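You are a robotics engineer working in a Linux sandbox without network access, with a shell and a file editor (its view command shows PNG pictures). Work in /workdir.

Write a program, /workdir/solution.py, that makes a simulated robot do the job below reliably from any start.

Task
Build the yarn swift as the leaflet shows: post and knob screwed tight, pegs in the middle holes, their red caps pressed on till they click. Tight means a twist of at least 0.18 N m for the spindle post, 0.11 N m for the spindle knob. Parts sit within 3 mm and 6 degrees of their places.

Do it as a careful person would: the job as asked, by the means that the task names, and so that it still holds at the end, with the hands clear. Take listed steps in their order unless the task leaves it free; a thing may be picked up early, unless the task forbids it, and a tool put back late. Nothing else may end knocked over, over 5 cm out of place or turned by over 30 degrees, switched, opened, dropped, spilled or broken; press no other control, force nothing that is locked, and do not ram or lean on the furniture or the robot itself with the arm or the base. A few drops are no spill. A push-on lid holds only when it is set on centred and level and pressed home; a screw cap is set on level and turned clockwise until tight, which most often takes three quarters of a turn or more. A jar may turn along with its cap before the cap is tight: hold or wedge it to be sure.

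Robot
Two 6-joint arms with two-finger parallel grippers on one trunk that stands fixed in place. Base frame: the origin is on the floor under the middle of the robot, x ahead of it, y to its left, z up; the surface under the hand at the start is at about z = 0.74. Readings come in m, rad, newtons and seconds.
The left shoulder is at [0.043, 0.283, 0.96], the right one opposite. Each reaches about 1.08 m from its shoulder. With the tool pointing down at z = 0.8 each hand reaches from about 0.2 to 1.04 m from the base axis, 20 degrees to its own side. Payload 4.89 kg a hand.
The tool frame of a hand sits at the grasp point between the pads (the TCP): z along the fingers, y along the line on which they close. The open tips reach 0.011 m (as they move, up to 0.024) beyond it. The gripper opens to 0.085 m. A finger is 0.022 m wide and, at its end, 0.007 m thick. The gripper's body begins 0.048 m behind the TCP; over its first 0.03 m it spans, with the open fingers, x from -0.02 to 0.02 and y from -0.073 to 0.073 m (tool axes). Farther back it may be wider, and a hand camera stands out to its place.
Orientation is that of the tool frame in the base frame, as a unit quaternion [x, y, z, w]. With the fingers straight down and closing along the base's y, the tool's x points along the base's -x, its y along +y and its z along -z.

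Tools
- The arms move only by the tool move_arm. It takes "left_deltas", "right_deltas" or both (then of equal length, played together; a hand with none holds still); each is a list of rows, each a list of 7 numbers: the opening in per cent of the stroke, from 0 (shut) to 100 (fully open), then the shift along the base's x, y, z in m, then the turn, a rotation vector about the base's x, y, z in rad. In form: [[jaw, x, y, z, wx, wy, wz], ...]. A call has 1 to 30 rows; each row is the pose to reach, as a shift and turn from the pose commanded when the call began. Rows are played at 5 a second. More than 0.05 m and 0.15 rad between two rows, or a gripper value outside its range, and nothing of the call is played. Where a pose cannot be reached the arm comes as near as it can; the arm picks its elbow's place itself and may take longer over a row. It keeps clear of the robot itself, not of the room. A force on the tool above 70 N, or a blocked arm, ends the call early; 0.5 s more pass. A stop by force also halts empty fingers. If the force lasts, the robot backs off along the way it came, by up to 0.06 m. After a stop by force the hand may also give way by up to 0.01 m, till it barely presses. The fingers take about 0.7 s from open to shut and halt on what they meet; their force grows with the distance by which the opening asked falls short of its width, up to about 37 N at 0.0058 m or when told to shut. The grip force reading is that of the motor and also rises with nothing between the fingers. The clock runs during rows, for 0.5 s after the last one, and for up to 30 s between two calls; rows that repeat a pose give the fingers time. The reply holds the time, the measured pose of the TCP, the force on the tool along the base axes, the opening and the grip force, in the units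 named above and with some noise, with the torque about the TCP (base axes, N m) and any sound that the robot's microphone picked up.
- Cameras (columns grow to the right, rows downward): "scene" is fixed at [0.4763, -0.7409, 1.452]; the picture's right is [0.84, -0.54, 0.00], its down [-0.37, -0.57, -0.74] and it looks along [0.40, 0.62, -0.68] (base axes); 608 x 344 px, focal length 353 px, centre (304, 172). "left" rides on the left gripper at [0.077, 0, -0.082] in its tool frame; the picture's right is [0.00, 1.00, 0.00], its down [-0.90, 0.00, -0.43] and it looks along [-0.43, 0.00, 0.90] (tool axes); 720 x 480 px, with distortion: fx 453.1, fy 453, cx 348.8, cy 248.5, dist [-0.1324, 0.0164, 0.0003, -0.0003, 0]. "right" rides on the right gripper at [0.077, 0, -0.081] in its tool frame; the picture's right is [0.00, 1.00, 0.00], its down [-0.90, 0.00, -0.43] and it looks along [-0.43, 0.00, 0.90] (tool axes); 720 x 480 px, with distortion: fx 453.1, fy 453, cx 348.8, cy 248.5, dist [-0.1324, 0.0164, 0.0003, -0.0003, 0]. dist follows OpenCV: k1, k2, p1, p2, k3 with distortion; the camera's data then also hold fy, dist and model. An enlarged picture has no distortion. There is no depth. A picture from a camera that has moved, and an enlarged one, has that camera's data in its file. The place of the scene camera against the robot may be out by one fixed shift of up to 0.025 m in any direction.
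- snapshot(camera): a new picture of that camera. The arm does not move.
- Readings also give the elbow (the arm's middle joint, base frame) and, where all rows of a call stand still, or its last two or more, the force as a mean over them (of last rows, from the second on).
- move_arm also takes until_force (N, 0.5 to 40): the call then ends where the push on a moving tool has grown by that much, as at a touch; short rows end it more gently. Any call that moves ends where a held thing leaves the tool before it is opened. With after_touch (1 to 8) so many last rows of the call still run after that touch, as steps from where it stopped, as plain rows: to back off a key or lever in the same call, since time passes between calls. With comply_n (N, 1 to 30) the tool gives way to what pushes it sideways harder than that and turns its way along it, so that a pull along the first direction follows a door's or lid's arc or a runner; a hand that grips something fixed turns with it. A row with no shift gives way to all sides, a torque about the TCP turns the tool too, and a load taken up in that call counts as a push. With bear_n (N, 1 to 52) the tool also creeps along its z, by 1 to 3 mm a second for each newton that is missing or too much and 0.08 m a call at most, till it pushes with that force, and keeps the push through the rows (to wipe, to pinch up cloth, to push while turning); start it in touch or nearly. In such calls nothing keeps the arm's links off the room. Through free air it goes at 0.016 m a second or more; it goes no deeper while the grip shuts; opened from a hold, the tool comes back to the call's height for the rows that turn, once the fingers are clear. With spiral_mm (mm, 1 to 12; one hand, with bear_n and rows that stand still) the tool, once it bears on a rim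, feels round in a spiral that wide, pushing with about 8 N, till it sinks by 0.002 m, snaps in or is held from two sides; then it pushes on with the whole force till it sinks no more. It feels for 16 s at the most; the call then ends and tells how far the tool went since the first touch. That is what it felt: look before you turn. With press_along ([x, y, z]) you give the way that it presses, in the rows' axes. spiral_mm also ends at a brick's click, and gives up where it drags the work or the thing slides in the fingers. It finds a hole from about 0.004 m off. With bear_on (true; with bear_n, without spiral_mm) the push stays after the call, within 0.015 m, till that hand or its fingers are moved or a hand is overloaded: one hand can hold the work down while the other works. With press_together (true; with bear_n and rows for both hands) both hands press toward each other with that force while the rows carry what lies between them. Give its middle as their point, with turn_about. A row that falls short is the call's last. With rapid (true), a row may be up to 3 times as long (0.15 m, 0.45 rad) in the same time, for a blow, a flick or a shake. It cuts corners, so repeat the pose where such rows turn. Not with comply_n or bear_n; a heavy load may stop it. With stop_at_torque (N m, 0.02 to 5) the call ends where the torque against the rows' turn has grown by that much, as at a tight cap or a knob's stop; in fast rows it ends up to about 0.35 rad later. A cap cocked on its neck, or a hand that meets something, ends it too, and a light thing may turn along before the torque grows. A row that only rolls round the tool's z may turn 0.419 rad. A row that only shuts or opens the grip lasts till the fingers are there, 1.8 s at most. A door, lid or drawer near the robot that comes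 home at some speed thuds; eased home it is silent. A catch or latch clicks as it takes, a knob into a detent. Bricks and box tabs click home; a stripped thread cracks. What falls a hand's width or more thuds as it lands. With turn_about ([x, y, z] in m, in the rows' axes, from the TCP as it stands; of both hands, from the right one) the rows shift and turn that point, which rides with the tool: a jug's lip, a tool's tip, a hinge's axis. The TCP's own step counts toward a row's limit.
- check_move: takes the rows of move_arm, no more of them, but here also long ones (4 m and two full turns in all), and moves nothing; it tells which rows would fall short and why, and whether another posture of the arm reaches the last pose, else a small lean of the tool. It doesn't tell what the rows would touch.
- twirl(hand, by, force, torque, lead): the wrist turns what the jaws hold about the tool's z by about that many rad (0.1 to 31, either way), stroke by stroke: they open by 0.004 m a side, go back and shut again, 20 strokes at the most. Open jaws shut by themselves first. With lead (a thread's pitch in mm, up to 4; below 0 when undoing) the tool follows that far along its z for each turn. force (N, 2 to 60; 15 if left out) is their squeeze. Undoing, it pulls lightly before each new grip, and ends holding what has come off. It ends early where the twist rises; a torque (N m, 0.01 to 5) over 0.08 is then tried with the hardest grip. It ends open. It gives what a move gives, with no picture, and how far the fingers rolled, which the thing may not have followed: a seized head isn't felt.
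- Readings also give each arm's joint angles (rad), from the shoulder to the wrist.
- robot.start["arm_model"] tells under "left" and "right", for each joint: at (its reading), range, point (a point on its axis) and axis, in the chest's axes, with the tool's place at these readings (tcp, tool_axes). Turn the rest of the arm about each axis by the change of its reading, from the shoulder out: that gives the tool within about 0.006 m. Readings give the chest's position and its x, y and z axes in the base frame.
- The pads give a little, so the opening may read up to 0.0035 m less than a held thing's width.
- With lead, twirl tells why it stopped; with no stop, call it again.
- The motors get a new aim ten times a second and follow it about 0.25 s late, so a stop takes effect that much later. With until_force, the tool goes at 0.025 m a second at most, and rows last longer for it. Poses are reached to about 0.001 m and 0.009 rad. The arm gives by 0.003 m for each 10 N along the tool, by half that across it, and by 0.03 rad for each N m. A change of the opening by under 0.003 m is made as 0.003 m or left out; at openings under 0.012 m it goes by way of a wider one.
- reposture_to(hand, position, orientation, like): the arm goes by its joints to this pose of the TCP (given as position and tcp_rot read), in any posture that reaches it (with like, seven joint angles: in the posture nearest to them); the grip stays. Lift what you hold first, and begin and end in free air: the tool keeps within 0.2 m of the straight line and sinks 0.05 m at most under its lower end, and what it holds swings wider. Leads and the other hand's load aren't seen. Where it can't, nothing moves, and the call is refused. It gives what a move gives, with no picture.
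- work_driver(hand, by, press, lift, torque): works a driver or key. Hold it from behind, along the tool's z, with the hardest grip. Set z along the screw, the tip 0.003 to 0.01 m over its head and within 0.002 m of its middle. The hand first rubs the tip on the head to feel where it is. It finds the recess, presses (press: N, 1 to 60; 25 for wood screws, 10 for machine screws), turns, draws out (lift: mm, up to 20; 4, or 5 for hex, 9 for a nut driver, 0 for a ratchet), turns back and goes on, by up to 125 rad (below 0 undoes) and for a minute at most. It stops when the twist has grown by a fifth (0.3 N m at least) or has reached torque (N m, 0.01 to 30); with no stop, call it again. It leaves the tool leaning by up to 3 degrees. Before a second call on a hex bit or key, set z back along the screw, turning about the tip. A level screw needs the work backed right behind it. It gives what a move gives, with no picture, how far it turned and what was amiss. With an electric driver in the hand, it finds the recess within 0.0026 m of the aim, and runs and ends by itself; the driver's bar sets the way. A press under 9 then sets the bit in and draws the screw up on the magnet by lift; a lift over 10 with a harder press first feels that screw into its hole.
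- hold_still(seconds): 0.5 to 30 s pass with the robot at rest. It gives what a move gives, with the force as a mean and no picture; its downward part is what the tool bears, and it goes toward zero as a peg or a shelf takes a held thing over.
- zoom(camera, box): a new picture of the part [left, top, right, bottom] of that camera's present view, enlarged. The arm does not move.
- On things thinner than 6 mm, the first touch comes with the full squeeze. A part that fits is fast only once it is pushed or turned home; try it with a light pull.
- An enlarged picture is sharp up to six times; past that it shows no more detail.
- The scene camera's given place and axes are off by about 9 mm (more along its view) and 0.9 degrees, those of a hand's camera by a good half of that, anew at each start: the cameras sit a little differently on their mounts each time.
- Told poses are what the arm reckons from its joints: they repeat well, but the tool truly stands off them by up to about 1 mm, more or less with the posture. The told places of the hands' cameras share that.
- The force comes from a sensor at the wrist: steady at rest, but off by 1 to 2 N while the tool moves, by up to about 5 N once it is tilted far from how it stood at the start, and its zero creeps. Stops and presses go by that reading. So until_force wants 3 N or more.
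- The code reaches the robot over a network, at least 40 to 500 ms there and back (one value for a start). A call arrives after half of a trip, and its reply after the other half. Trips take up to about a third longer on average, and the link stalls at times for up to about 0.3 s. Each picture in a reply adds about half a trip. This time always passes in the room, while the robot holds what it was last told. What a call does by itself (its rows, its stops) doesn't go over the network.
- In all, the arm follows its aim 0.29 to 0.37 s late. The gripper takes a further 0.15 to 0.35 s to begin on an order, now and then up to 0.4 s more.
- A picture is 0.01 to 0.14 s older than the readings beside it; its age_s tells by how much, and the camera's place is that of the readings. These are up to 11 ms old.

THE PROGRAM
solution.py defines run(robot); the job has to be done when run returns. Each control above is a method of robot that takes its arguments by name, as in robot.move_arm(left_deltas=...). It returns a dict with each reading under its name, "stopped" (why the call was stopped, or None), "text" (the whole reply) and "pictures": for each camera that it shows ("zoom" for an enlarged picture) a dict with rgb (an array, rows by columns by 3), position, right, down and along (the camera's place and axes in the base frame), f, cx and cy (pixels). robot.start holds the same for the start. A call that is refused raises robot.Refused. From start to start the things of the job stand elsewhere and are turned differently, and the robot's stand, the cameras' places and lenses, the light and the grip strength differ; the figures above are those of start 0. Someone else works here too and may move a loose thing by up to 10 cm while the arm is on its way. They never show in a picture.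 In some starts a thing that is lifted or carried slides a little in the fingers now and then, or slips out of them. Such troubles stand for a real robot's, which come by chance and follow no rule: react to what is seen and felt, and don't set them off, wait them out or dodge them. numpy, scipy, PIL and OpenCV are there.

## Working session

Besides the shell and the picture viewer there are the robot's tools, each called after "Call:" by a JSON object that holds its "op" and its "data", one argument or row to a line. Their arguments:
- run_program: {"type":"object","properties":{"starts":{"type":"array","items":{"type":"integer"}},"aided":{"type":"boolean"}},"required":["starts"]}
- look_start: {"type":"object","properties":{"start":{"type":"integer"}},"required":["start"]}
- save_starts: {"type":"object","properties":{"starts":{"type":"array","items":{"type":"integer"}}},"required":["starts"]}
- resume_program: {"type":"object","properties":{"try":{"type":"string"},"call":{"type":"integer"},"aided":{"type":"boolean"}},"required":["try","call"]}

Start 0 reads:
time_s: 0.0
left_position: [0.5489, 0.2252, 0.9833]
left_tcp_rot: [0.0, 1.0, 0.0, 0.001]
left_contact_force: [0.0, 0.0, 0.0]
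left_wrist_torque: [0.0, 0.0, 0.0]
left_width: 0.0853
left_grip_force: 0.0
left_joint angles: [0.122, 0.115, 0.0, 1.868, 1.984, 1.571, 0.12]
left_elbow: [0.108, 0.4071, 1.3821]
right_position: [0.6451, -0.2124, 1.0224]
right_tcp_rot: [0.001, 1.0, 0.0, 0.0]
right_contact_force: [0.0, 0.0, 0.0]
right_wrist_torque: [0.0, 0.0, 0.0]
right_width: 0.0853
right_grip_force: 0.0
right_joint angles: [0.124, 0.305, 0.0, 1.527, 1.831, 1.571, 0.124]
right_elbow: [0.1858, -0.3971, 1.3649]
chest position: [0.0, 0.0, 0.9598]
chest axes: [[1.0, -0.0004, 0.0], [0.0004, 1.0, 0.0], [0.0, 0.0, 1.0]]
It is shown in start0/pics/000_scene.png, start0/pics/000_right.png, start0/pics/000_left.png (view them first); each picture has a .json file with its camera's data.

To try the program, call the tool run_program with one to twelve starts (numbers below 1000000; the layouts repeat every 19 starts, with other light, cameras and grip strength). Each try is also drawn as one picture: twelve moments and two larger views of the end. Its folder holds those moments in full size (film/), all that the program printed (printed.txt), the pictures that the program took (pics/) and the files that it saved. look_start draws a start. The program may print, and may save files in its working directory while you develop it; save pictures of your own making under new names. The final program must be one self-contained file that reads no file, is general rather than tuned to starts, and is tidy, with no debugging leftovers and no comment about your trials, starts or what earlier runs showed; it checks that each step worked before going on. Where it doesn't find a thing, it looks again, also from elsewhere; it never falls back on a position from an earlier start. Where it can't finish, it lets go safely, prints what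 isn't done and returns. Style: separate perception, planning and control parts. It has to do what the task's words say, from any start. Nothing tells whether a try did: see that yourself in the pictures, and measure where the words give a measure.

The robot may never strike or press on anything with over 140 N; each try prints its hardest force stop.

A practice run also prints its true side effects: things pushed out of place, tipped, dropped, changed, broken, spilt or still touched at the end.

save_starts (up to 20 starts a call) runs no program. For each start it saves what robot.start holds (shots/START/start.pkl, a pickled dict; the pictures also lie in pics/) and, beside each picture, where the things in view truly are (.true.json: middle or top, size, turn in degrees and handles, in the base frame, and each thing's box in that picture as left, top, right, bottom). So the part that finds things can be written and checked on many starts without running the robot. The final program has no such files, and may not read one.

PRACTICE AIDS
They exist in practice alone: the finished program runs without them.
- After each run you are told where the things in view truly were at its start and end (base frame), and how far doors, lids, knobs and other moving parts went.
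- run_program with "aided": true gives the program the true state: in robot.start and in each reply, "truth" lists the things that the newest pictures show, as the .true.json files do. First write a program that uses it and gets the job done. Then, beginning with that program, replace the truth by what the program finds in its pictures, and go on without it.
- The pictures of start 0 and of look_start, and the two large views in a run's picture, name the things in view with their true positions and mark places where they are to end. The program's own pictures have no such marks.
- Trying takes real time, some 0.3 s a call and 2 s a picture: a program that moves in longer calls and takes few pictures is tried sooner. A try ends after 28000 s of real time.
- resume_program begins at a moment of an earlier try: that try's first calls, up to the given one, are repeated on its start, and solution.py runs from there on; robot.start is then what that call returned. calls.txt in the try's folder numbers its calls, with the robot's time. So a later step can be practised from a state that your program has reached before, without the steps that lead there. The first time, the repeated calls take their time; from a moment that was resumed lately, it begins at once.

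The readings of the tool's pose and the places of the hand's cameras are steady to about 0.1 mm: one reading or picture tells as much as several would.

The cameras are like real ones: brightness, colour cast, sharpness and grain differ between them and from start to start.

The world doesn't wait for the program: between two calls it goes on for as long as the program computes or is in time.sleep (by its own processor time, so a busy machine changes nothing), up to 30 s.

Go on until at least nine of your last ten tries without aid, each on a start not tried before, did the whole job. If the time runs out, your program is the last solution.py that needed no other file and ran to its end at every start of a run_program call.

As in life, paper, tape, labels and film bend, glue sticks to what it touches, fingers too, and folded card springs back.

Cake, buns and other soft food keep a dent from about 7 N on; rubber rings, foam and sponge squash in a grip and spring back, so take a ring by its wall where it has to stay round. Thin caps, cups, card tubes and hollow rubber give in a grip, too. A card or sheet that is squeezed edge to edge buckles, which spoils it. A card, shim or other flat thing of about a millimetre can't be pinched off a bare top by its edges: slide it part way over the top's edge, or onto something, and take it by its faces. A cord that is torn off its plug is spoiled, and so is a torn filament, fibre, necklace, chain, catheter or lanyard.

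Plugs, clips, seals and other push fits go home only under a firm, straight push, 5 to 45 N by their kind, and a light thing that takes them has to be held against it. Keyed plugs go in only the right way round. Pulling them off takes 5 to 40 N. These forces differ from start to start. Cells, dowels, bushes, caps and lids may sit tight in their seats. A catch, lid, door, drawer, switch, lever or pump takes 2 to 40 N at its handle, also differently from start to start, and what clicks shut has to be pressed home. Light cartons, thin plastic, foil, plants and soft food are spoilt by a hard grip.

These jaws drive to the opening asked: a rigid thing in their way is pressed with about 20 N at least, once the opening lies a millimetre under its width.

```bash
cd /workdir; ls -laR . | head -60; cat start0/pics/*.json; nproc; free -g; python3 -V; pip list 2>/dev/null | head -50
```

```text
.:
total 16
drwxr-xr-x  4 agent agent 4096 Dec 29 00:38 .
drwxr-xr-x 22 root  root  4096 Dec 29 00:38 ..
drwxr-xr-x  2 agent agent 4096 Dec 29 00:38 pics
drwxr-xr-x  3 agent agent 4096 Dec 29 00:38 start0

./pics:
total 8
drwxr-xr-x 2 agent agent 4096 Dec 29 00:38 .
drwxr-xr-x 4 agent agent 4096 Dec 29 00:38 ..

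./start0:
total 12
drwxr-xr-x 3 agent agent 4096 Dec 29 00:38 .
drwxr-xr-x 4 agent agent 4096 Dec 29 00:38 ..
drwxr-xr-x 2 agent agent 4096 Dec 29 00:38 pics

./start0/pics:
total 1096
drwxr-xr-x 2 agent agent   4096 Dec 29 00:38 .
drwxr-xr-x 3 agent agent   4096 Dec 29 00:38 ..
-rw-r--r-- 1 agent agent    275 Jan  1  1970 000_left.json
-rw-r--r-- 1 agent agent 416260 Jan  1  1970 000_left.png
-rw-r--r-- 1 agent agent    275 Jan  1  1970 000_right.json
-rw-r--r-- 1 agent agent 372845 Jan  1  1970 000_right.png
-rw-r--r-- 1 agent agent    198 Jan  1  1970 000_scene.json
-rw-r--r-- 1 agent agent 303330 Jan  1  1970 000_scene.png
{"position": [0.4715, 0.2246, 1.0648], "right": [0.0017, 1.0, 0.0001], "down": [0.9018, -0.0016, 0.4321], "along": [0.4321, -0.0006, -0.9018], "f": 453.1, "cx": 348.8, "cy": 248.5, "fy": 453.0, "dist": [-0.1324, 0.0164, 0.0003, -0.0003, 0], "model": "radial", "age_s": 0.026}{"position": [0.5684, -0.2127, 1.1035], "right": [0.0023, 1.0, 0.0005], "down": [0.9022, -0.0024, 0.4313], "along": [0.4313, -0.0005, -0.9022], "f": 453.1, "cx": 348.8, "cy": 248.5, "fy": 453.0, "dist": [-0.1324, 0.0164, 0.0003, -0.0003, 0], "model": "radial", "age_s": 0.03}{"position": [0.4763, -0.7409, 1.452], "right": [0.8407, -0.5416, 0.0], "down": [-0.3656, -0.5675, -0.7377], "along": [0.3995, 0.6202, -0.6751], "f": 352.7, "cx": 304.0, "cy": 172.0, "age_s": 0.091}2
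               total        used        free      shared  buff/cache   available
Mem:               3           0           3           0           0           3
Swap:              0           0           0
Python 3.13.15
```

View /workdir/start0/pics/000_scene.png

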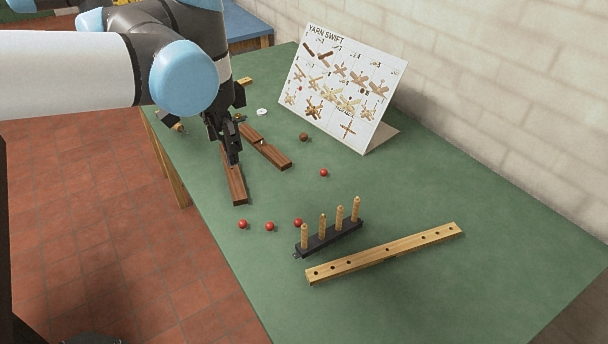

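View /workdir/start0/pics/000_right.png

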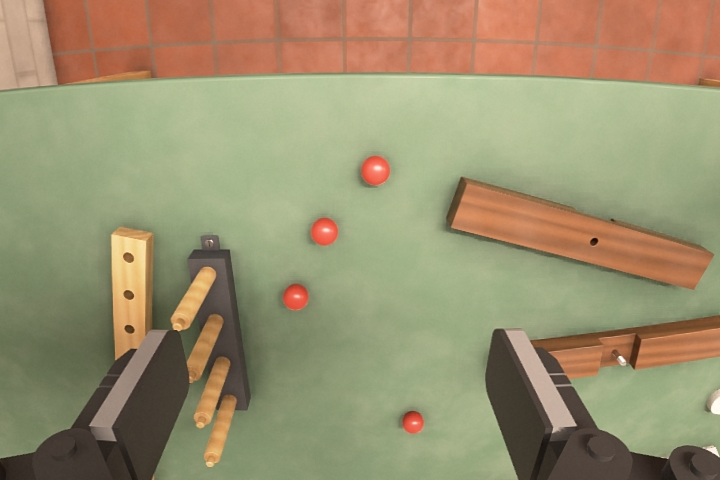

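View /workdir/start0/pics/000_left.png

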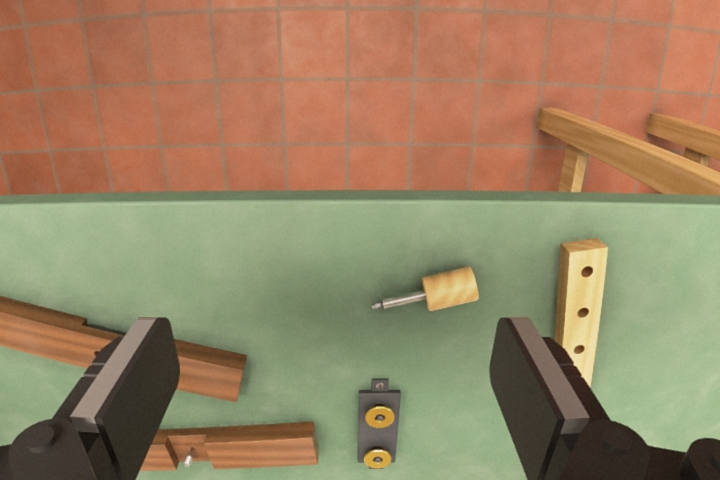

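Call:
{"op": "look_start", "data": {
  "start": 0
}}

```text
time_s: 0.0
left_position: [0.5489, 0.2252, 0.9833]
left_tcp_rot: [0.0, 1.0, 0.0, 0.001]
left_contact_force: [0.0, 0.0, 0.0]
left_wrist_torque: [0.0, 0.0, 0.0]
left_width: 0.0853
left_grip_force: 0.0
left_joint angles: [0.122, 0.115, 0.0, 1.868, 1.984, 1.571, 0.12]
left_elbow: [0.108, 0.4071, 1.3821]
right_position: [0.6451, -0.2124, 1.0224]
right_tcp_rot: [0.001, 1.0, 0.0, 0.0]
right_contact_force: [0.0, 0.0, 0.0]
right_wrist_torque: [0.0, 0.0, 0.0]
right_width: 0.0853
right_grip_force: 0.0
right_joint angles: [0.124, 0.305, 0.0, 1.527, 1.831, 1.571, 0.124]
right_elbow: [0.1858, -0.3971, 1.3649]
chest position: [0.0, 0.0, 0.9598]
chest axes: [[1.0, -0.0004, 0.0], [0.0004, 1.0, 0.0], [0.0, 0.0, 1.0]]
pictures: runs/001_start0/pics/000_scene.png, runs/001_start0/pics/000_right.png, runs/001_start0/pics/000_left.png
```

Call:
{"op": "save_starts", "data": {
  "starts": [0,1,2,3,4,5,6,7,8,9,10,11,12,13,14,15,16,17,18]
}}

```text
shots/0: start.pkl, 
shots/1: start.pkl, 
shots/2: start.pkl, 
shots/3: start.pkl, 
shots/4: start.pkl, 
shots/5: start.pkl, 
shots/6: start.pkl, 
shots/7: start.pkl, 
shots/8: start.pkl, 
shots/9: start.pkl, 
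shots/10: start.pkl, 
shots/11: start.pkl, 
shots/12: start.pkl, 
shots/13: start.pkl, 
shots/14: start.pkl, 
shots/15: start.pkl, 
shots/16: start.pkl, 
shots/17: start.pkl, 
shots/18: start.pkl, 
```

```bash
cd /workdir; ls -R shots/0 runs; for f in shots/0/pics/*.true.json; do echo $f; cat $f; echo; done; python3 -c "
import pickle
s=pickle.load(open('shots/0/start.pkl','rb'))
for k,v in s.items():
    if k=='pictures':
        for c,p in v.items(): print(c,{a:(b if a!='rgb' else b.shape) for a,b in p.items()})
    else: print(k,v)
import cv2,scipy,numpy,PIL; print(cv2.__version__,scipy.__version__,numpy.__version__,PIL.__version__)
"
```

```text
runs:
001_start0

runs/001_start0:
pics

runs/001_start0/pics:
000_left.json
000_left.png
000_right.json
000_right.png
000_scene.json
000_scene.png

shots/0:
pics
start.pkl

shots/0/pics:
000_left.json
000_left.png
000_right.json
000_right.png
000_scene.json
000_scene.png
shots/0/pics/*.true.json

stopped None
text time_s: 0.0
left_position: [0.5489, 0.2252, 0.9833]
left_tcp_rot: [0.0, 1.0, 0.0, 0.001]
left_contact_force: [0.0, 0.0, 0.0]
left_wrist_torque: [0.0, 0.0, 0.0]
left_width: 0.0853
left_grip_force: 0.0
left_joint angles: [0.122, 0.115, 0.0, 1.868, 1.984, 1.571, 0.12]
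left_elbow: [0.108, 0.4071, 1.3821]
right_position: [0.6451, -0.2124, 1.0224]
right_tcp_rot: [0.001, 1.0, 0.0, 0.0]
right_contact_force: [0.0, 0.0, 0.0]
right_wrist_torque: [0.0, 0.0, 0.0]
right_width: 0.0853
right_grip_force: 0.0
right_joint angles: [0.124, 0.305, 0.0, 1.527, 1.831, 1.571, 0.124]
right_elbow: [0.1858, -0.3971, 1.3649]
chest position: [0.0, 0.0, 0.9598]
chest axes: [[1.0, -0.0004, 0.0], [0.0004, 1.0, 0.0], [0.0, 0.0, 1.0]]
time_s 0.0
left_position [0.5489, 0.2252, 0.9833]
left_tcp_rot [0.0, 1.0, 0.0, 0.001]
left_contact_force [0.0, 0.0, 0.0]
left_wrist_torque [0.0, 0.0, 0.0]
left_width 0.0853
left_grip_force 0.0
left_joint angles [0.122, 0.115, 0.0, 1.868, 1.984, 1.571, 0.12]
left_elbow [0.108, 0.4071, 1.3821]
right_position [0.6451, -0.2124, 1.0224]
right_tcp_rot [0.001, 1.0, 0.0, 0.0]
right_contact_force [0.0, 0.0, 0.0]
right_wrist_torque [0.0, 0.0, 0.0]
right_width 0.0853
right_grip_force 0.0
right_joint angles [0.124, 0.305, 0.0, 1.527, 1.831, 1.571, 0.124]
right_elbow [0.1858, -0.3971, 1.3649]
chest position [0.0, 0.0, 0.9598]
chest axes [[1.0, -0.0004, 0.0], [0.0004, 1.0, 0.0], [0.0, 0.0, 1.0]]
scene {'position': array([ 0.4763, -0.7409,  1.452 ]), 'right': array([ 0.8407, -0.5416,  0.    ]), 'down': array([-0.3656, -0.5675, -0.7377]), 'along': array([ 0.3995,  0.6202, -0.6751]), 'f': 352.7, 'cx': 304.0, 'cy': 172.0, 'age_s': 0.091, 'rgb': (344, 608, 3)}
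right {'position': array([ 0.5684, -0.2127,  1.1035]), 'right': array([2.3e-03, 1.0e+00, 5.0e-04]), 'down': array([ 0.9022, -0.0024,  0.4313]), 'along': array([ 4.313e-01, -5.000e-04, -9.022e-01]), 'f': 453.1, 'cx': 348.8, 'cy': 248.5, 'fy': 453.0, 'dist': array([-0.1324,  0.0164,  0.0003, -0.0003,  0.    ]), 'model': 'radial', 'age_s': 0.03, 'rgb': (480, 720, 3)}
left {'position': array([0.4715, 0.2246, 1.0648]), 'right': array([1.7e-03, 1.0e+00, 1.0e-04]), 'down': array([ 0.9018, -0.0016,  0.4321]), 'along': array([ 4.321e-01, -6.000e-04, -9.018e-01]), 'f': 453.1, 'cx': 348.8, 'cy': 248.5, 'fy': 453.0, 'dist': array([-0.1324,  0.0164,  0.0003, -0.0003,  0.    ]), 'model': 'radial', 'age_s': 0.026, 'rgb': (480, 720, 3)}
arm_model {'left': {'at': [0.1213, 0.11572, 0.0, 1.8668, 1.98392, 1.57062, 0.12113], 'range': [[-2.96706, 2.96706], [-1.65806, 1.95477], [0.0, 0.0], [0.03491, 2.86234], [-1.15192, 4.76475], [-2.96706, 2.96706], [-3.05433, 3.05433]], 'point': [[0.06, 0.42, 0.0], [0.0433, 0.283, 0.0], [0.0433, 0.283, 0.0], [0.1079, 0.4071, 0.4222], [0.4645, 0.3636, 0.2653], [0.4491, 0.2376, 0.2653], [0.5485, 0.2254, 0.1654]], 'axis': [[0.0, 0.0, -1.0], [0.121, 0.9926, 0.0], [0.0, 0.0, 0.0], [0.121, 0.9926, 0.0], [-0.121, -0.9926, 0.0], [0.9926, -0.121, 0.0014], [-0.0013, 0.0004, 1.0]], 'slides': [False, False, False, False, False, False, False], 'tcp': [0.5487, 0.2254, 0.0234], 'tool_axes': [[-1.0, 0.0003, -0.0013], [0.0003, 1.0, -0.0004], [0.0013, -0.0004, -1.0]]}, 'right': {'at': [0.12374, 0.30508, 0.0, 1.52629, 1.83155, 1.5708, 0.12427], 'range': [[-2.96706, 2.96706], [-1.65806, 1.95477], [0.0, 0.0], [0.03491, 2.86234], [-1.15192, 4.76475], [-2.96706, 2.96706], [-3.05433, 3.05433]], 'point': [[0.06, -0.42, 0.0], [0.043, -0.2831, 0.0], [0.043, -0.2831, 0.0], [0.1858, -0.3973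, 0.4054], [0.5617, -0.3506, 0.3044], [0.546, -0.2246, 0.3044], [0.6453, -0.2122, 0.2044]], 'axis': [[0.0, 0.0, 1.0], [-0.1234, 0.9924, 0.0], [0.0, 0.0, 0.0], [-0.1234, 0.9924, 0.0], [0.1234, -0.9924, 0.0], [-0.9924, -0.1234, -0.0002], [0.0002, -0.0001, -1.0]], 'slides': [False, False, False, False, False, False, False], 'tcp': [0.6453, -0.2122, 0.0624], 'tool_axes': [[-1.0, 0.0006, -0.0002], [0.0006, 1.0, -0.0001], [0.0002, -0.0001, -1.0]]}}
4.12.0 1.16.1 2.3.5 12.3.0cat: 'shots/0/pics/*.true.json': No such file or directory
```

View /workdir/runs/001_start0/pics/000_scene.png

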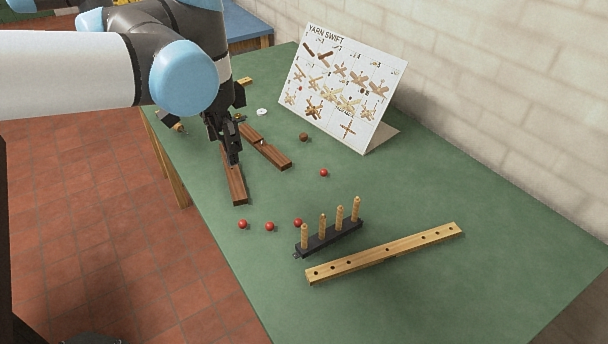

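```bash
cd /workdir; find shots -name '*true*' | head; cat > solution.py <<'EOF'
def run(robot):
    print(robot.start.keys())
    print(robot.start.get('truth'))
    print([a for a in dir(robot)])
    r = robot.zoom(camera='scene', box=[270, 15, 420, 160])
    print(r['text'])
    print({k: v for k, v in r['pictures']['zoom'].items() if k != 'rgb'}, r['pictures']['zoom']['rgb'].shape)
    print(r.get('truth'))
    r = robot.zoom(camera='scene', box=[280, 20, 350, 90])
    r = robot.zoom(camera='scene', box=[340, 40, 410, 110])
    r = robot.zoom(camera='scene', box=[275, 65, 345, 135])
    r = robot.zoom(camera='scene', box=[320, 85, 390, 155])
EOF
```

```text
(no output)
```

Call:
{"op": "run_program", "data": {
  "starts": [0],
  "aided": true
}}

```text
start 0: the program ran to its end; ended at 2 s after 5 calls; force stops 0; side effects: none; picture: runs/003_start0/film.png
truly, at the start (base frame, m): 
truly, at the end (base frame, m): 
dict_keys(['stopped', 'text', 'time_s', 'left_position', 'left_tcp_rot', 'left_contact_force', 'left_wrist_torque', 'left_width', 'left_grip_force', 'left_joint angles', 'left_elbow', 'right_position', 'right_tcp_rot', 'right_contact_force', 'right_wrist_torque', 'right_width', 'right_grip_force', 'right_joint angles', 'right_elbow', 'chest position', 'chest axes', 'truth', 'pictures', 'arm_model'])
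[]
['Refused', '__class__', '__delattr__', '__dict__', '__dir__', '__doc__', '__eq__', '__firstlineno__', '__format__', '__ge__', '__getattr__', '__getattribute__', '__getstate__', '__gt__', '__hash__', '__init__', '__init_subclass__', '__le__', '__lt__', '__module__', '__ne__', '__new__', '__reduce__', '__reduce_ex__', '__repr__', '__setattr__', '__sizeof__', '__static_attributes__', '__str__', '__subclasshook__', '__weakref__', '_answer', '_n', 'start']
2.37 times; it has an f, cx and cy of its own
{'position': array([ 0.4763, -0.7409,  1.452 ]), 'right': array([ 0.8407, -0.5416,  0.    ]), 'down': array([-0.3656, -0.5675, -0.7377]), 'along': array([ 0.3995,  0.6202, -0.6751]), 'f': 836.8, 'cx': 206.7, 'cy': 372.5, 'age_s': 0.097} (344, 608, 3)
[]
```

```bash
cd /workdir; ls -R runs/003_start0; cat runs/003_start0/calls.txt
```

```text
runs/003_start0:
calls.txt
film
film.png
pics
printed.txt
solution.py

runs/003_start0/film:
00_0s.png
01_0s.png
02_0s.png
03_0s.png
04_0s.png
05_0s.png
06_2s.png
07_2s.png
08_2s.png
09_2s.png
10_2s.png
11_2s.png

runs/003_start0/pics:
000_left.json
000_left.png
000_right.json
000_right.png
000_scene.json
000_scene.png
001_zoom.json
001_zoom.png
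002_zoom.json
002_zoom.png
003_zoom.json
003_zoom.png
004_zoom.json
004_zoom.png
005_zoom.json
005_zoom.png
1 0.1 s zoom
2 0.5 s zoom
3 0.9 s zoom
4 1.2 s zoom
5 1.6 s zoom
```

View /workdir/runs/003_start0/film.png

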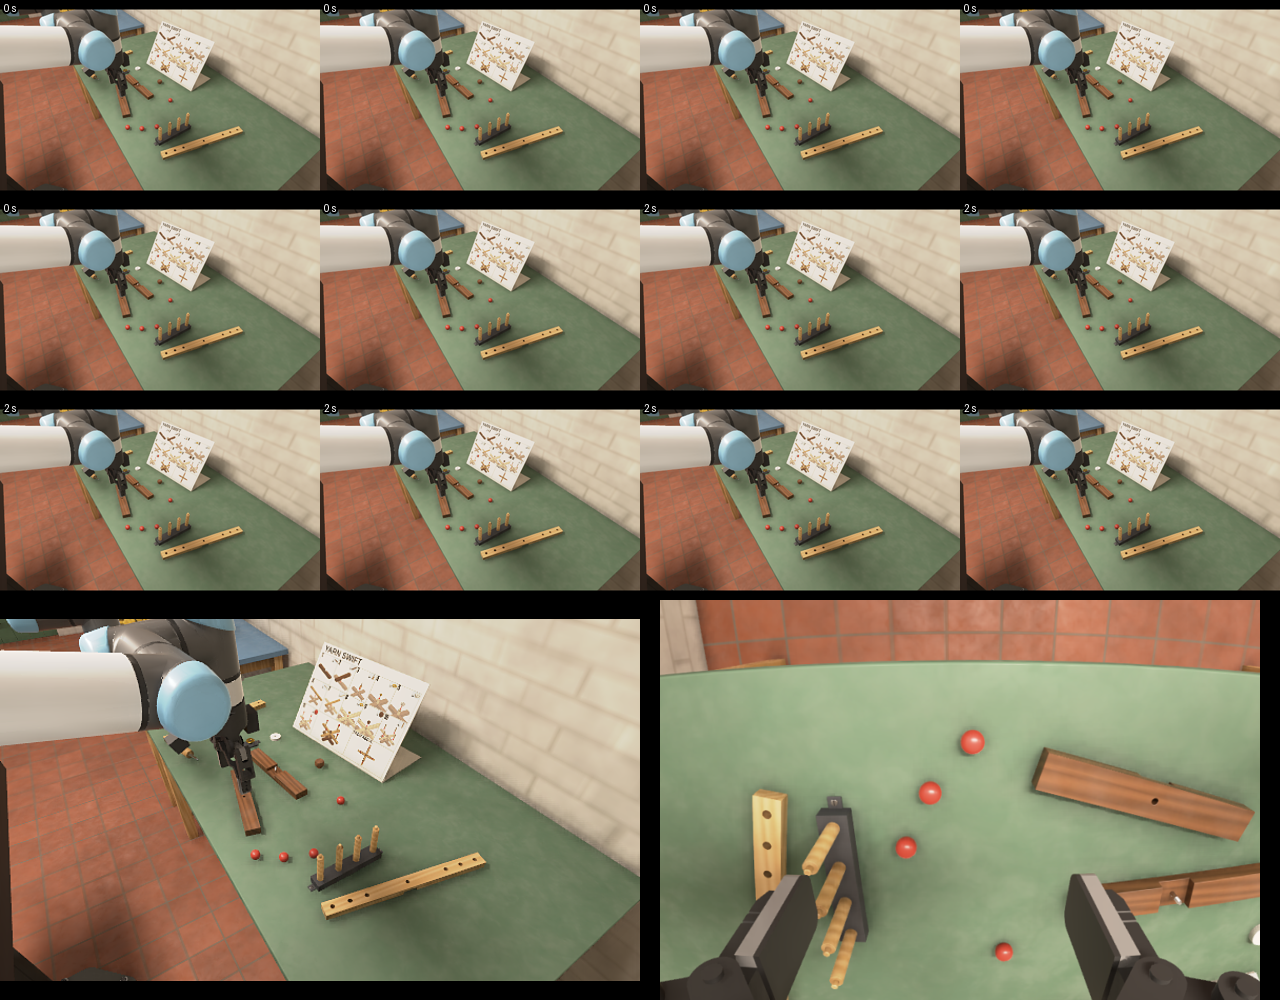

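```bash
cd /workdir; python3 -c "
from PIL import Image
ims=[Image.open(f'runs/003_start0/pics/00{i}_zoom.png') for i in (2,3,4,5)]
W=Image.new('RGB',(1216,688))
for i,m in enumerate(ims): W.paste(m,((i%2)*608,(i//2)*344))
W.save('/tmp/a.png')
ims=[Image.open(f'shots/{i}/pics/000_scene.png') for i in range(19)]
for k in range(3):
    W=Image.new('RGB',(608*3,344*3))
    for i,m in enumerate(ims[k*9:k*9+9]): W.paste(m,((i%3)*608,(i//3)*344))
    W.save(f'/tmp/s{k}.png')
"
```

```text
(no output)
```

View /tmp/a.png

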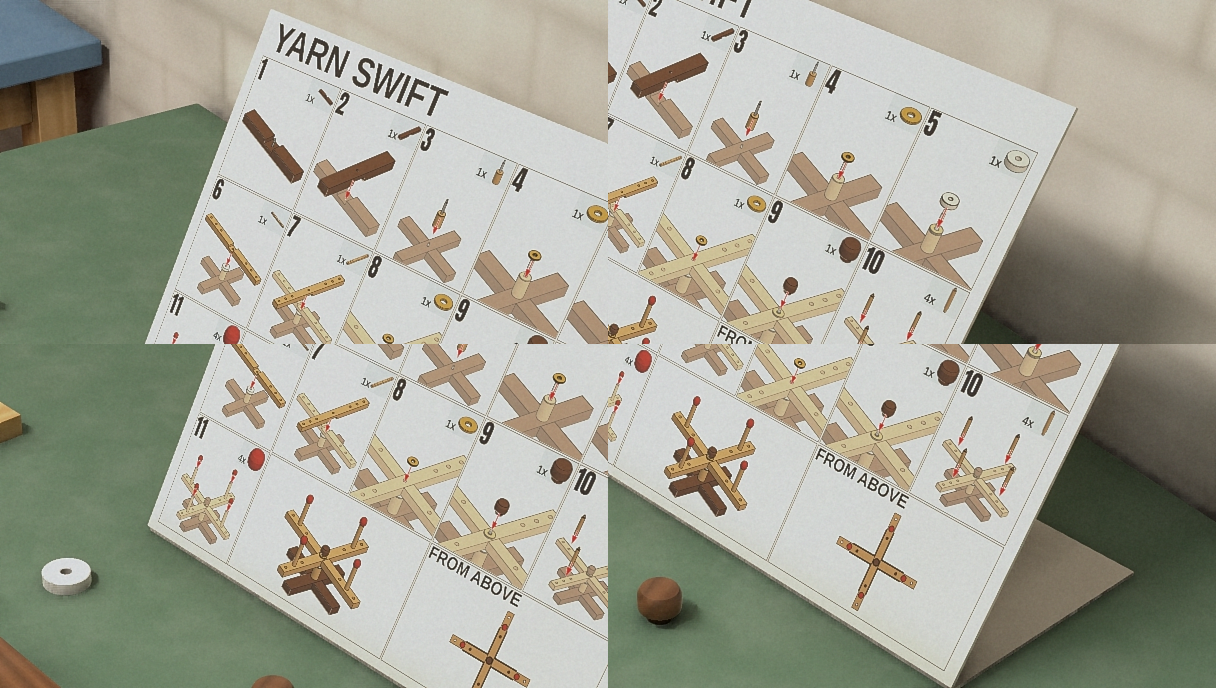

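View /tmp/s0.png

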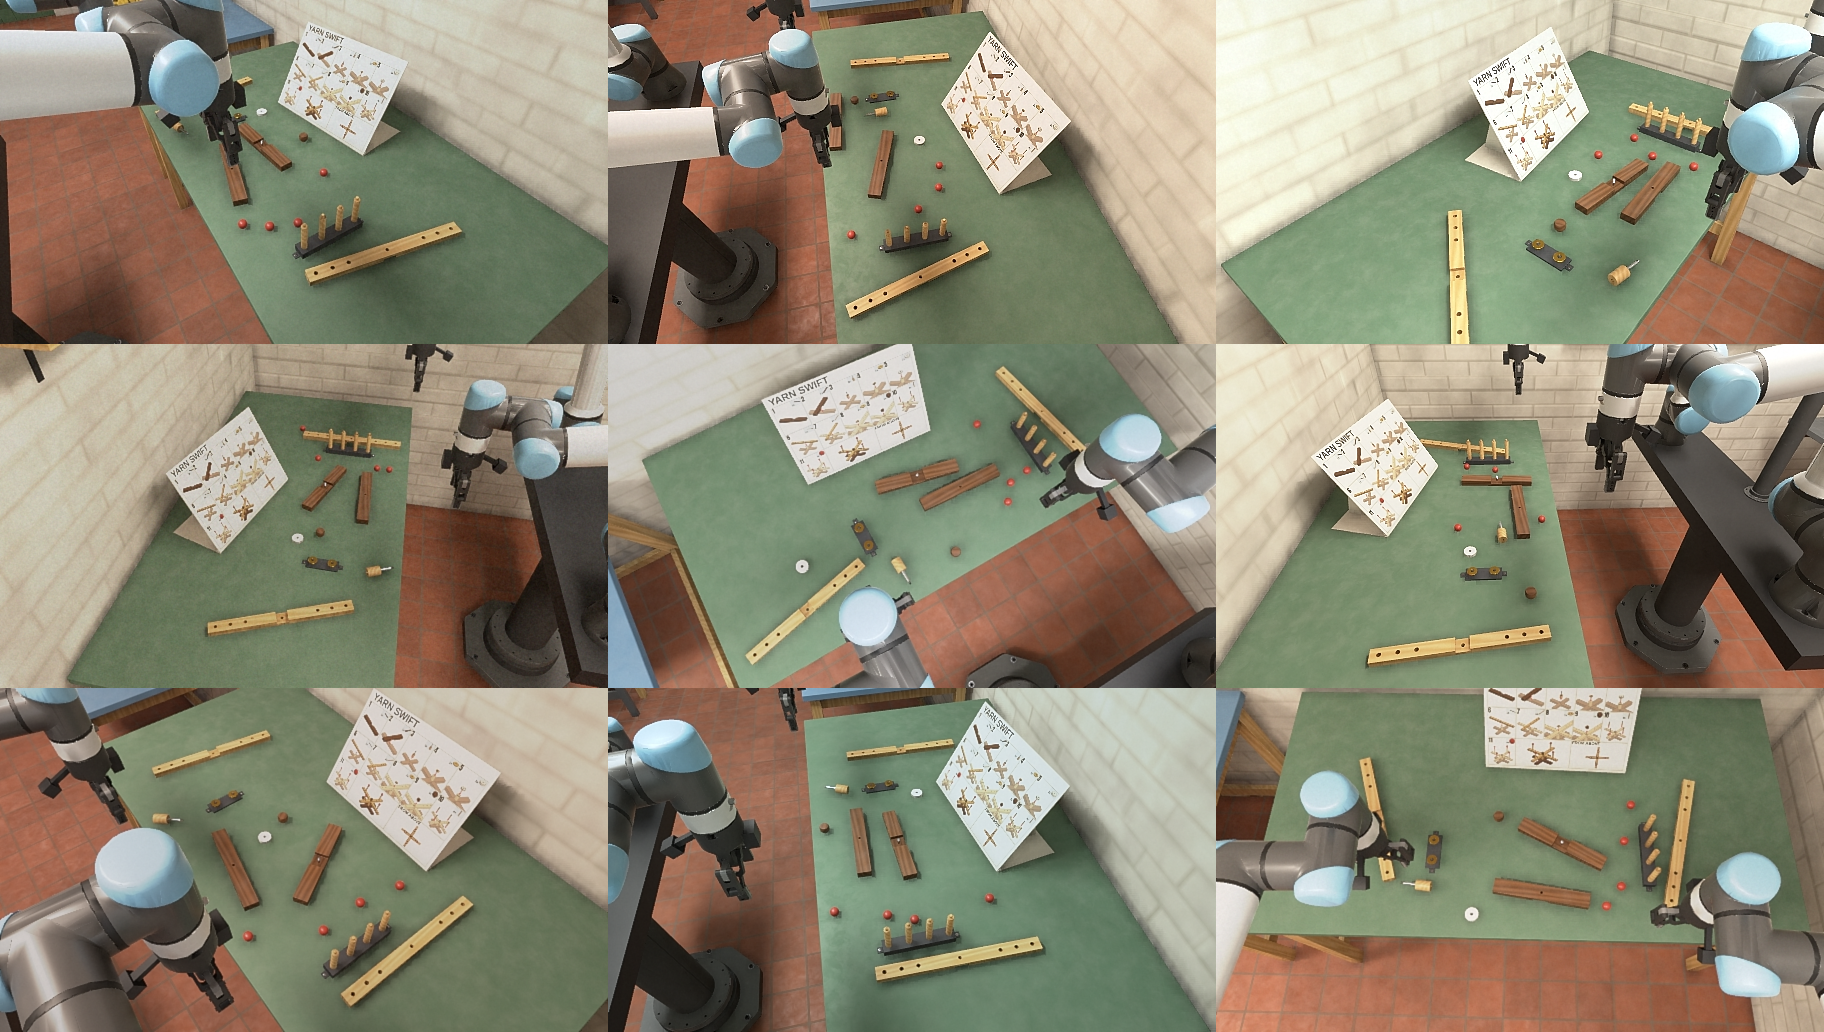

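View /tmp/s1.png

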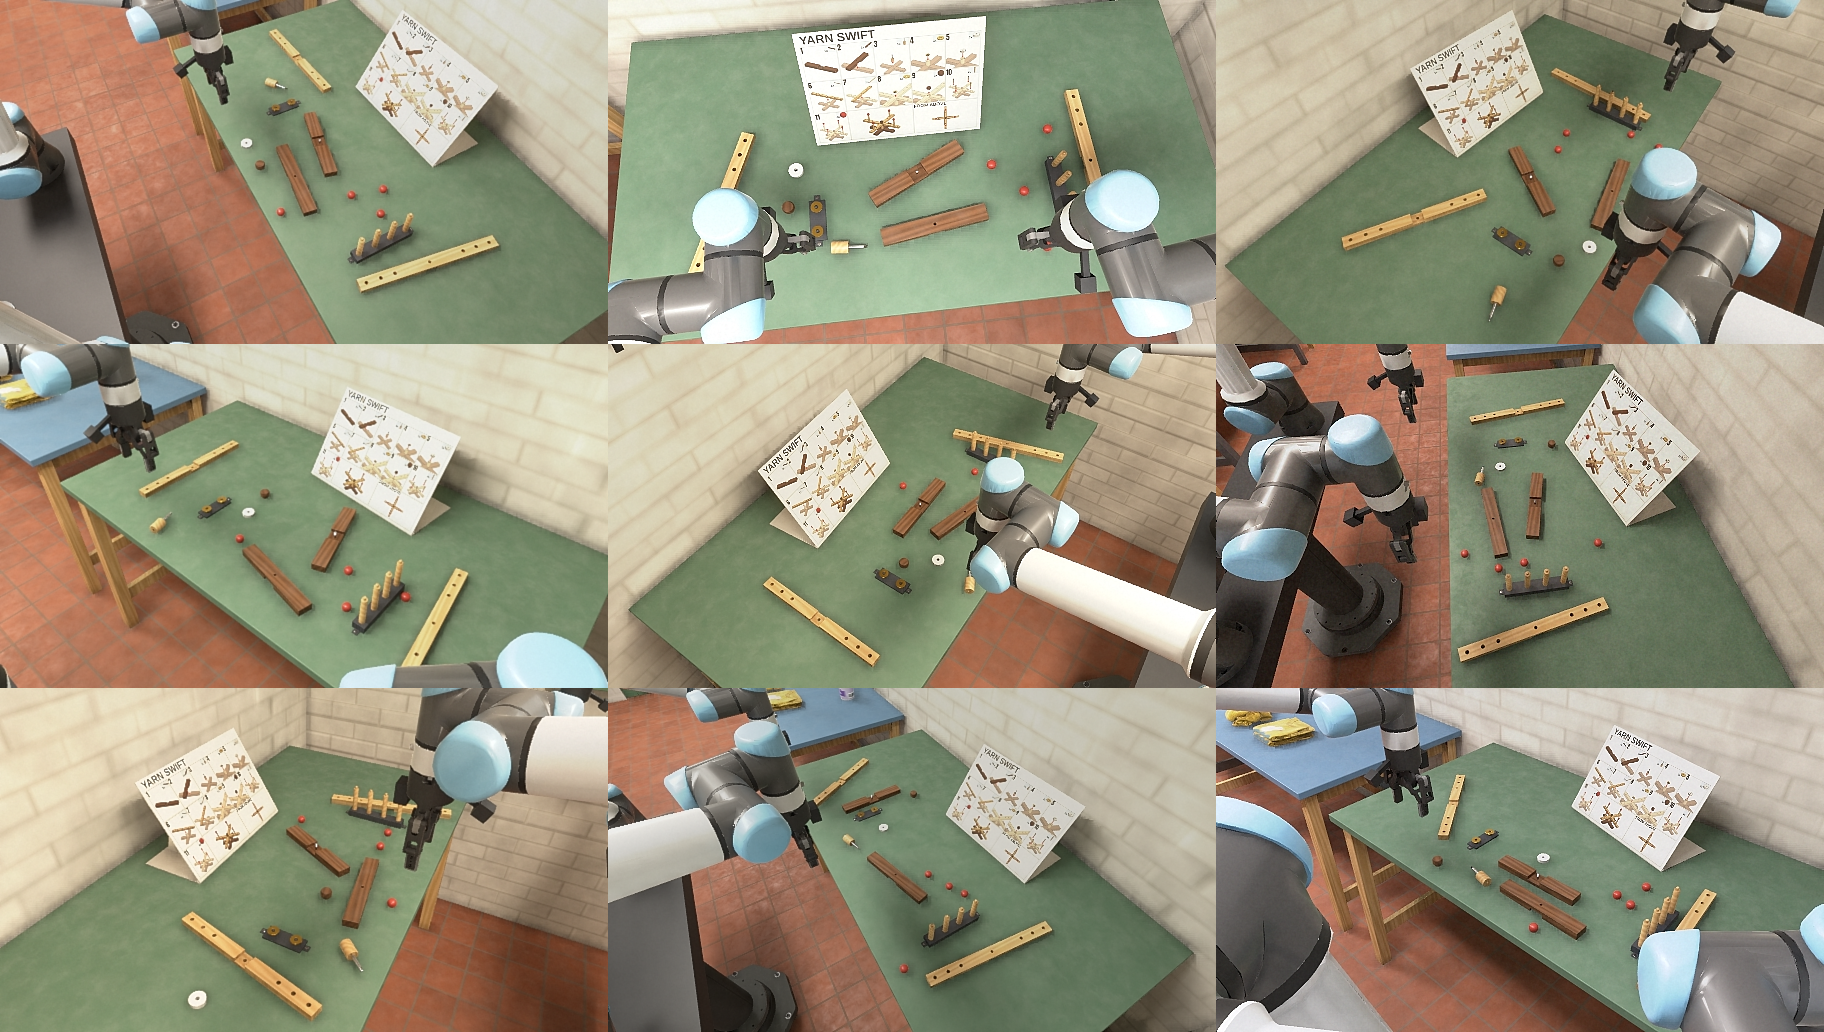

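```bash
cd /workdir; cat > tools.py <<'EOF'
import pickle, json, numpy as np, cv2
from PIL import Image
def load_pic(path):
    d=json.load(open(path.replace('.png','.json')))
    for k in ('position','right','down','along','dist'):
        if k in d: d[k]=np.array(d[k],float)
    d['rgb']=np.array(Image.open(path).convert('RGB'))
    return d
def project(p,P):
    P=np.asarray(P,float); d=P-p['position']
    z=d@p['along']; x=d@p['right']/z; y=d@p['down']/z
    if 'dist' in p and p['dist'] is not None:
        k1,k2,p1,p2,k3=p['dist']; r2=x*x+y*y; g=1+k1*r2+k2*r2*r2+k3*r2**3
        x,y=x*g+2*p1*x*y+p2*(r2+2*x*x), y*g+p1*(r2+2*y*y)+2*p2*x*y
    return np.stack([p['cx']+p['f']*x,p['cy']+p.get('fy',p['f'])*y],-1)
def ray(p,uv):
    uv=np.asarray(uv,float)
    x=(uv[...,0]-p['cx'])/p['f']; y=(uv[...,1]-p['cy'])/p.get('fy',p['f'])
    if 'dist' in p and p['dist'] is not None:
        k1,k2,p1,p2,k3=p['dist']; x0,y0=x,y
        for _ in range(20):
            r2=x*x+y*y; g=1+k1*r2+k2*r2*r2+k3*r2**3
            x,y=(x0-2*p1*x*y-p2*(r2+2*x*x))/g,(y0-p1*(r2+2*y*y)-2*p2*x*y)/g
    return x[...,None]*p['right']+y[...,None]*p['down']+p['along']
def onplane(p,uv,z):
    r=ray(p,uv); t=(z-p['position'][2])/r[...,2]
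    return p['position']+t[...,None]*r
def ortho(p,z,x0,x1,y0,y1,res):
    xs=np.arange(x1,x0,-res); ys=np.arange(y1,y0,-res)
    X,Y=np.meshgrid(xs,ys,indexing='ij')
    uv=project(p,np.stack([X,Y,np.full_like(X,z)],-1)).astype(np.float32)
    return cv2.remap(p['rgb'],uv[...,0],uv[...,1],cv2.INTER_LINEAR)
def montage(ims,cols,path,scale=1):
    ims=[np.array(Image.open(i).convert('RGB')) if isinstance(i,str) else i for i in ims]
    ims=[cv2.resize(i,None,fx=scale,fy=scale,interpolation=cv2.INTER_AREA if scale<1 else cv2.INTER_CUBIC) if scale!=1 else i for i in ims]
    h=max(i.shape[0] for i in ims); w=max(i.shape[1] for i in ims)
    rows=(len(ims)+cols-1)//cols
    W=np.zeros((rows*h,cols*w,3),np.uint8)
    for k,i in enumerate(ims):
        if i.ndim==2: i=np.dstack([i]*3)
        W[k//cols*h:k//cols*h+i.shape[0],k%cols*w:k%cols*w+i.shape[1]]=i
    Image.fromarray(W).save(path)
EOF
python3 -c "
from tools import *
ims=[]
for i in range(19):
    s=pickle.load(open(f'shots/{i}/start.pkl','rb'))
    p=s['pictures']['left']
    print(i,s['left_position'],s['right_position'],s['left_tcp_rot'],s['chest position'],p['f'],p['cx'],p['cy'],p['dist'][:2],s['pictures']['scene']['position'],s['pictures']['scene']['f'])
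    o=ortho(s['pictures']['scene'],0.74,0.3,1.2,-0.75,0.75,0.0033)
    for x in np.arange(0.4,1.2,0.1):
        r=int((1.2-x)/0.0033); o[r,::4]=255 
    for y in np.arange(-0.6,0.7,0.2):
        r=int((0.75-y)/0.0033); o[::4,r]=255
    cv2.putText(o,str(i),(5,20),0,0.7,(255,255,0),2)
    ims.append(o)
montage(ims,4,'/tmp/a.png')
"
```

```text
0 [0.5489, 0.2252, 0.9833] [0.6451, -0.2124, 1.0224] [0.0, 1.0, 0.0, 0.001] [0.0, 0.0, 0.9598] 453.1 348.8 248.5 [-0.1324  0.0164] [ 0.4763 -0.7409  1.452 ] 352.7
1 [0.5793, 0.2382, 1.0303] [0.6406, -0.1709, 1.0055] [0.001, 1.0, 0.0, -0.001] [0.0001, 0.0001, 0.9601] 453.1 348.8 248.5 [-0.1324  0.0164] [ 0.7287 -0.7381  1.6779] 353.5
2 [0.5412, 0.1468, 0.9932] [0.5487, -0.3265, 0.9951] [0.0, 1.0, 0.0, 0.0] [-0.0001, -0.0003, 0.9601] 453.1 348.8 248.5 [-0.1324  0.0164] [0.4167 0.8027 1.5058] 452.7
3 [0.4992, 0.2551, 1.0432] [0.6151, -0.2639, 1.0784] [0.0, 1.0, 0.0, 0.0] [0.0, -0.0, 0.96] 453.1 348.8 248.5 [-0.1324  0.0164] [0.7032 1.1694 1.7771] 445.6
4 [0.59, 0.262, 1.0895] [0.6244, -0.2182, 1.0754] [0.001, 1.0, -0.001, 0.0] [0.0, -0.0003, 0.9601] 453.1 348.8 248.5 [-0.1324  0.0164] [0.5678 0.2341 1.9245] 404.4
5 [0.5437, 0.2438, 1.0471] [0.7089, -0.3844, 1.0297] [0.0, 1.0, 0.0, 0.0] [-0.0, 0.0, 0.9601] 453.1 348.8 248.5 [-0.1324  0.0164] [0.78   0.8645 1.4458] 333.5
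6 [0.5386, 0.1538, 1.0029] [0.512, -0.304, 1.0493] [0.0, 1.0, -0.001, -0.001] [0.0002, 0.0, 0.9601] 453.1 348.8 248.5 [-0.1324  0.0164] [ 0.5088 -0.568   1.6336] 406.0
7 [0.6062, 0.3241, 1.0221] [0.5112, -0.2304, 1.0397] [0.0, 1.0, 0.0, 0.0] [0.0001, -0.0001, 0.96] 453.1 348.8 248.5 [-0.1324  0.0164] [ 0.7189 -0.7008  1.6007] 386.0
8 [0.6921, 0.3006, 1.0252] [0.5767, -0.3144, 1.0157] [0.0, 1.0, 0.0, 0.001] [-0.0001, 0.0001, 0.96] 453.1 348.8 248.5 [-0.1324  0.0164] [ 3.7360e-01 -1.0000e-03  1.9001e+00] 439.4
9 [0.5943, 0.2752, 0.9908] [0.4189, -0.5704, 1.1051] [0.0, 1.0, 0.0, 0.0] [-0.0001, -0.0001, 0.96] 453.1 348.8 248.5 [-0.1324  0.0164] [ 0.3937 -0.6137  1.7959] 423.9
10 [0.7186, 0.2938, 0.984] [0.6709, -0.2031, 1.0383] [0.0, 1.0, 0.0, 0.0] [-0.0, 0.0001, 0.96] 453.1 348.8 248.5 [-0.1324  0.0164] [0.5545 0.0863 1.8683] 472.6
11 [0.5416, 0.2444, 1.0048] [0.6556, -0.2396, 1.0846] [0.0, 1.0, 0.0, 0.0] [0.0, 0.0001, 0.96] 453.1 348.8 248.5 [-0.1324  0.0164] [0.4886 0.6383 1.7144] 405.0
12 [0.5934, 0.2955, 1.0583] [0.4099, -0.5929, 1.0408] [0.001, 1.0, 0.0, 0.0] [-0.0001, 0.0002, 0.9601] 453.1 348.8 248.5 [-0.1324  0.0164] [ 0.1317 -0.5632  1.6469] 472.6
13 [0.5859, 0.2091, 1.0055] [0.6537, -0.3509, 1.0074] [0.0, 1.0, 0.0, 0.0] [-0.0, 0.0001, 0.9601] 453.1 348.8 248.5 [-0.1324  0.0164] [0.3653 0.819  1.9228] 472.6
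14 [0.5295, 0.1835, 0.9833] [0.559, -0.306, 1.0109] [0.0, 1.0, 0.0, 0.0] [0.0, 0.0002, 0.9601] 453.1 348.8 248.5 [-0.1324  0.0164] [ 0.733  -0.7177  1.6154] 332.0
15 [0.578, 0.1692, 1.0576] [0.3866, -0.6258, 1.0213] [0.001, 1.0, 0.0, 0.0] [0.0001, -0.0, 0.9599] 453.1 348.8 248.5 [-0.1324  0.0164] [0.4672 0.7894 1.4734] 426.1
16 [0.5848, 0.3085, 0.9825] [0.5397, -0.1528, 1.0452] [0.0, 1.0, 0.0, 0.0] [-0.0, 0.0, 0.96] 453.1 348.8 248.5 [-0.1324  0.0164] [ 0.5175 -0.6894  1.5877] 303.5
17 [0.5903, 0.2462, 1.0219] [0.3965, -0.5958, 1.0424] [0.0, 1.0, 0.0, 0.0] [-0.0001, -0.0001, 0.9599] 453.1 348.8 248.5 [-0.1324  0.0164] [ 0.0359 -0.5519  1.5879] 472.6
18 [0.5495, 0.3877, 1.0318] [0.6208, -0.1362, 1.0564] [0.0, 1.0, 0.0, 0.0] [0.0, -0.0001, 0.96] 453.1 348.8 248.5 [-0.1324  0.0164] [ 0.5914 -0.6747  1.4039] 324.5
```

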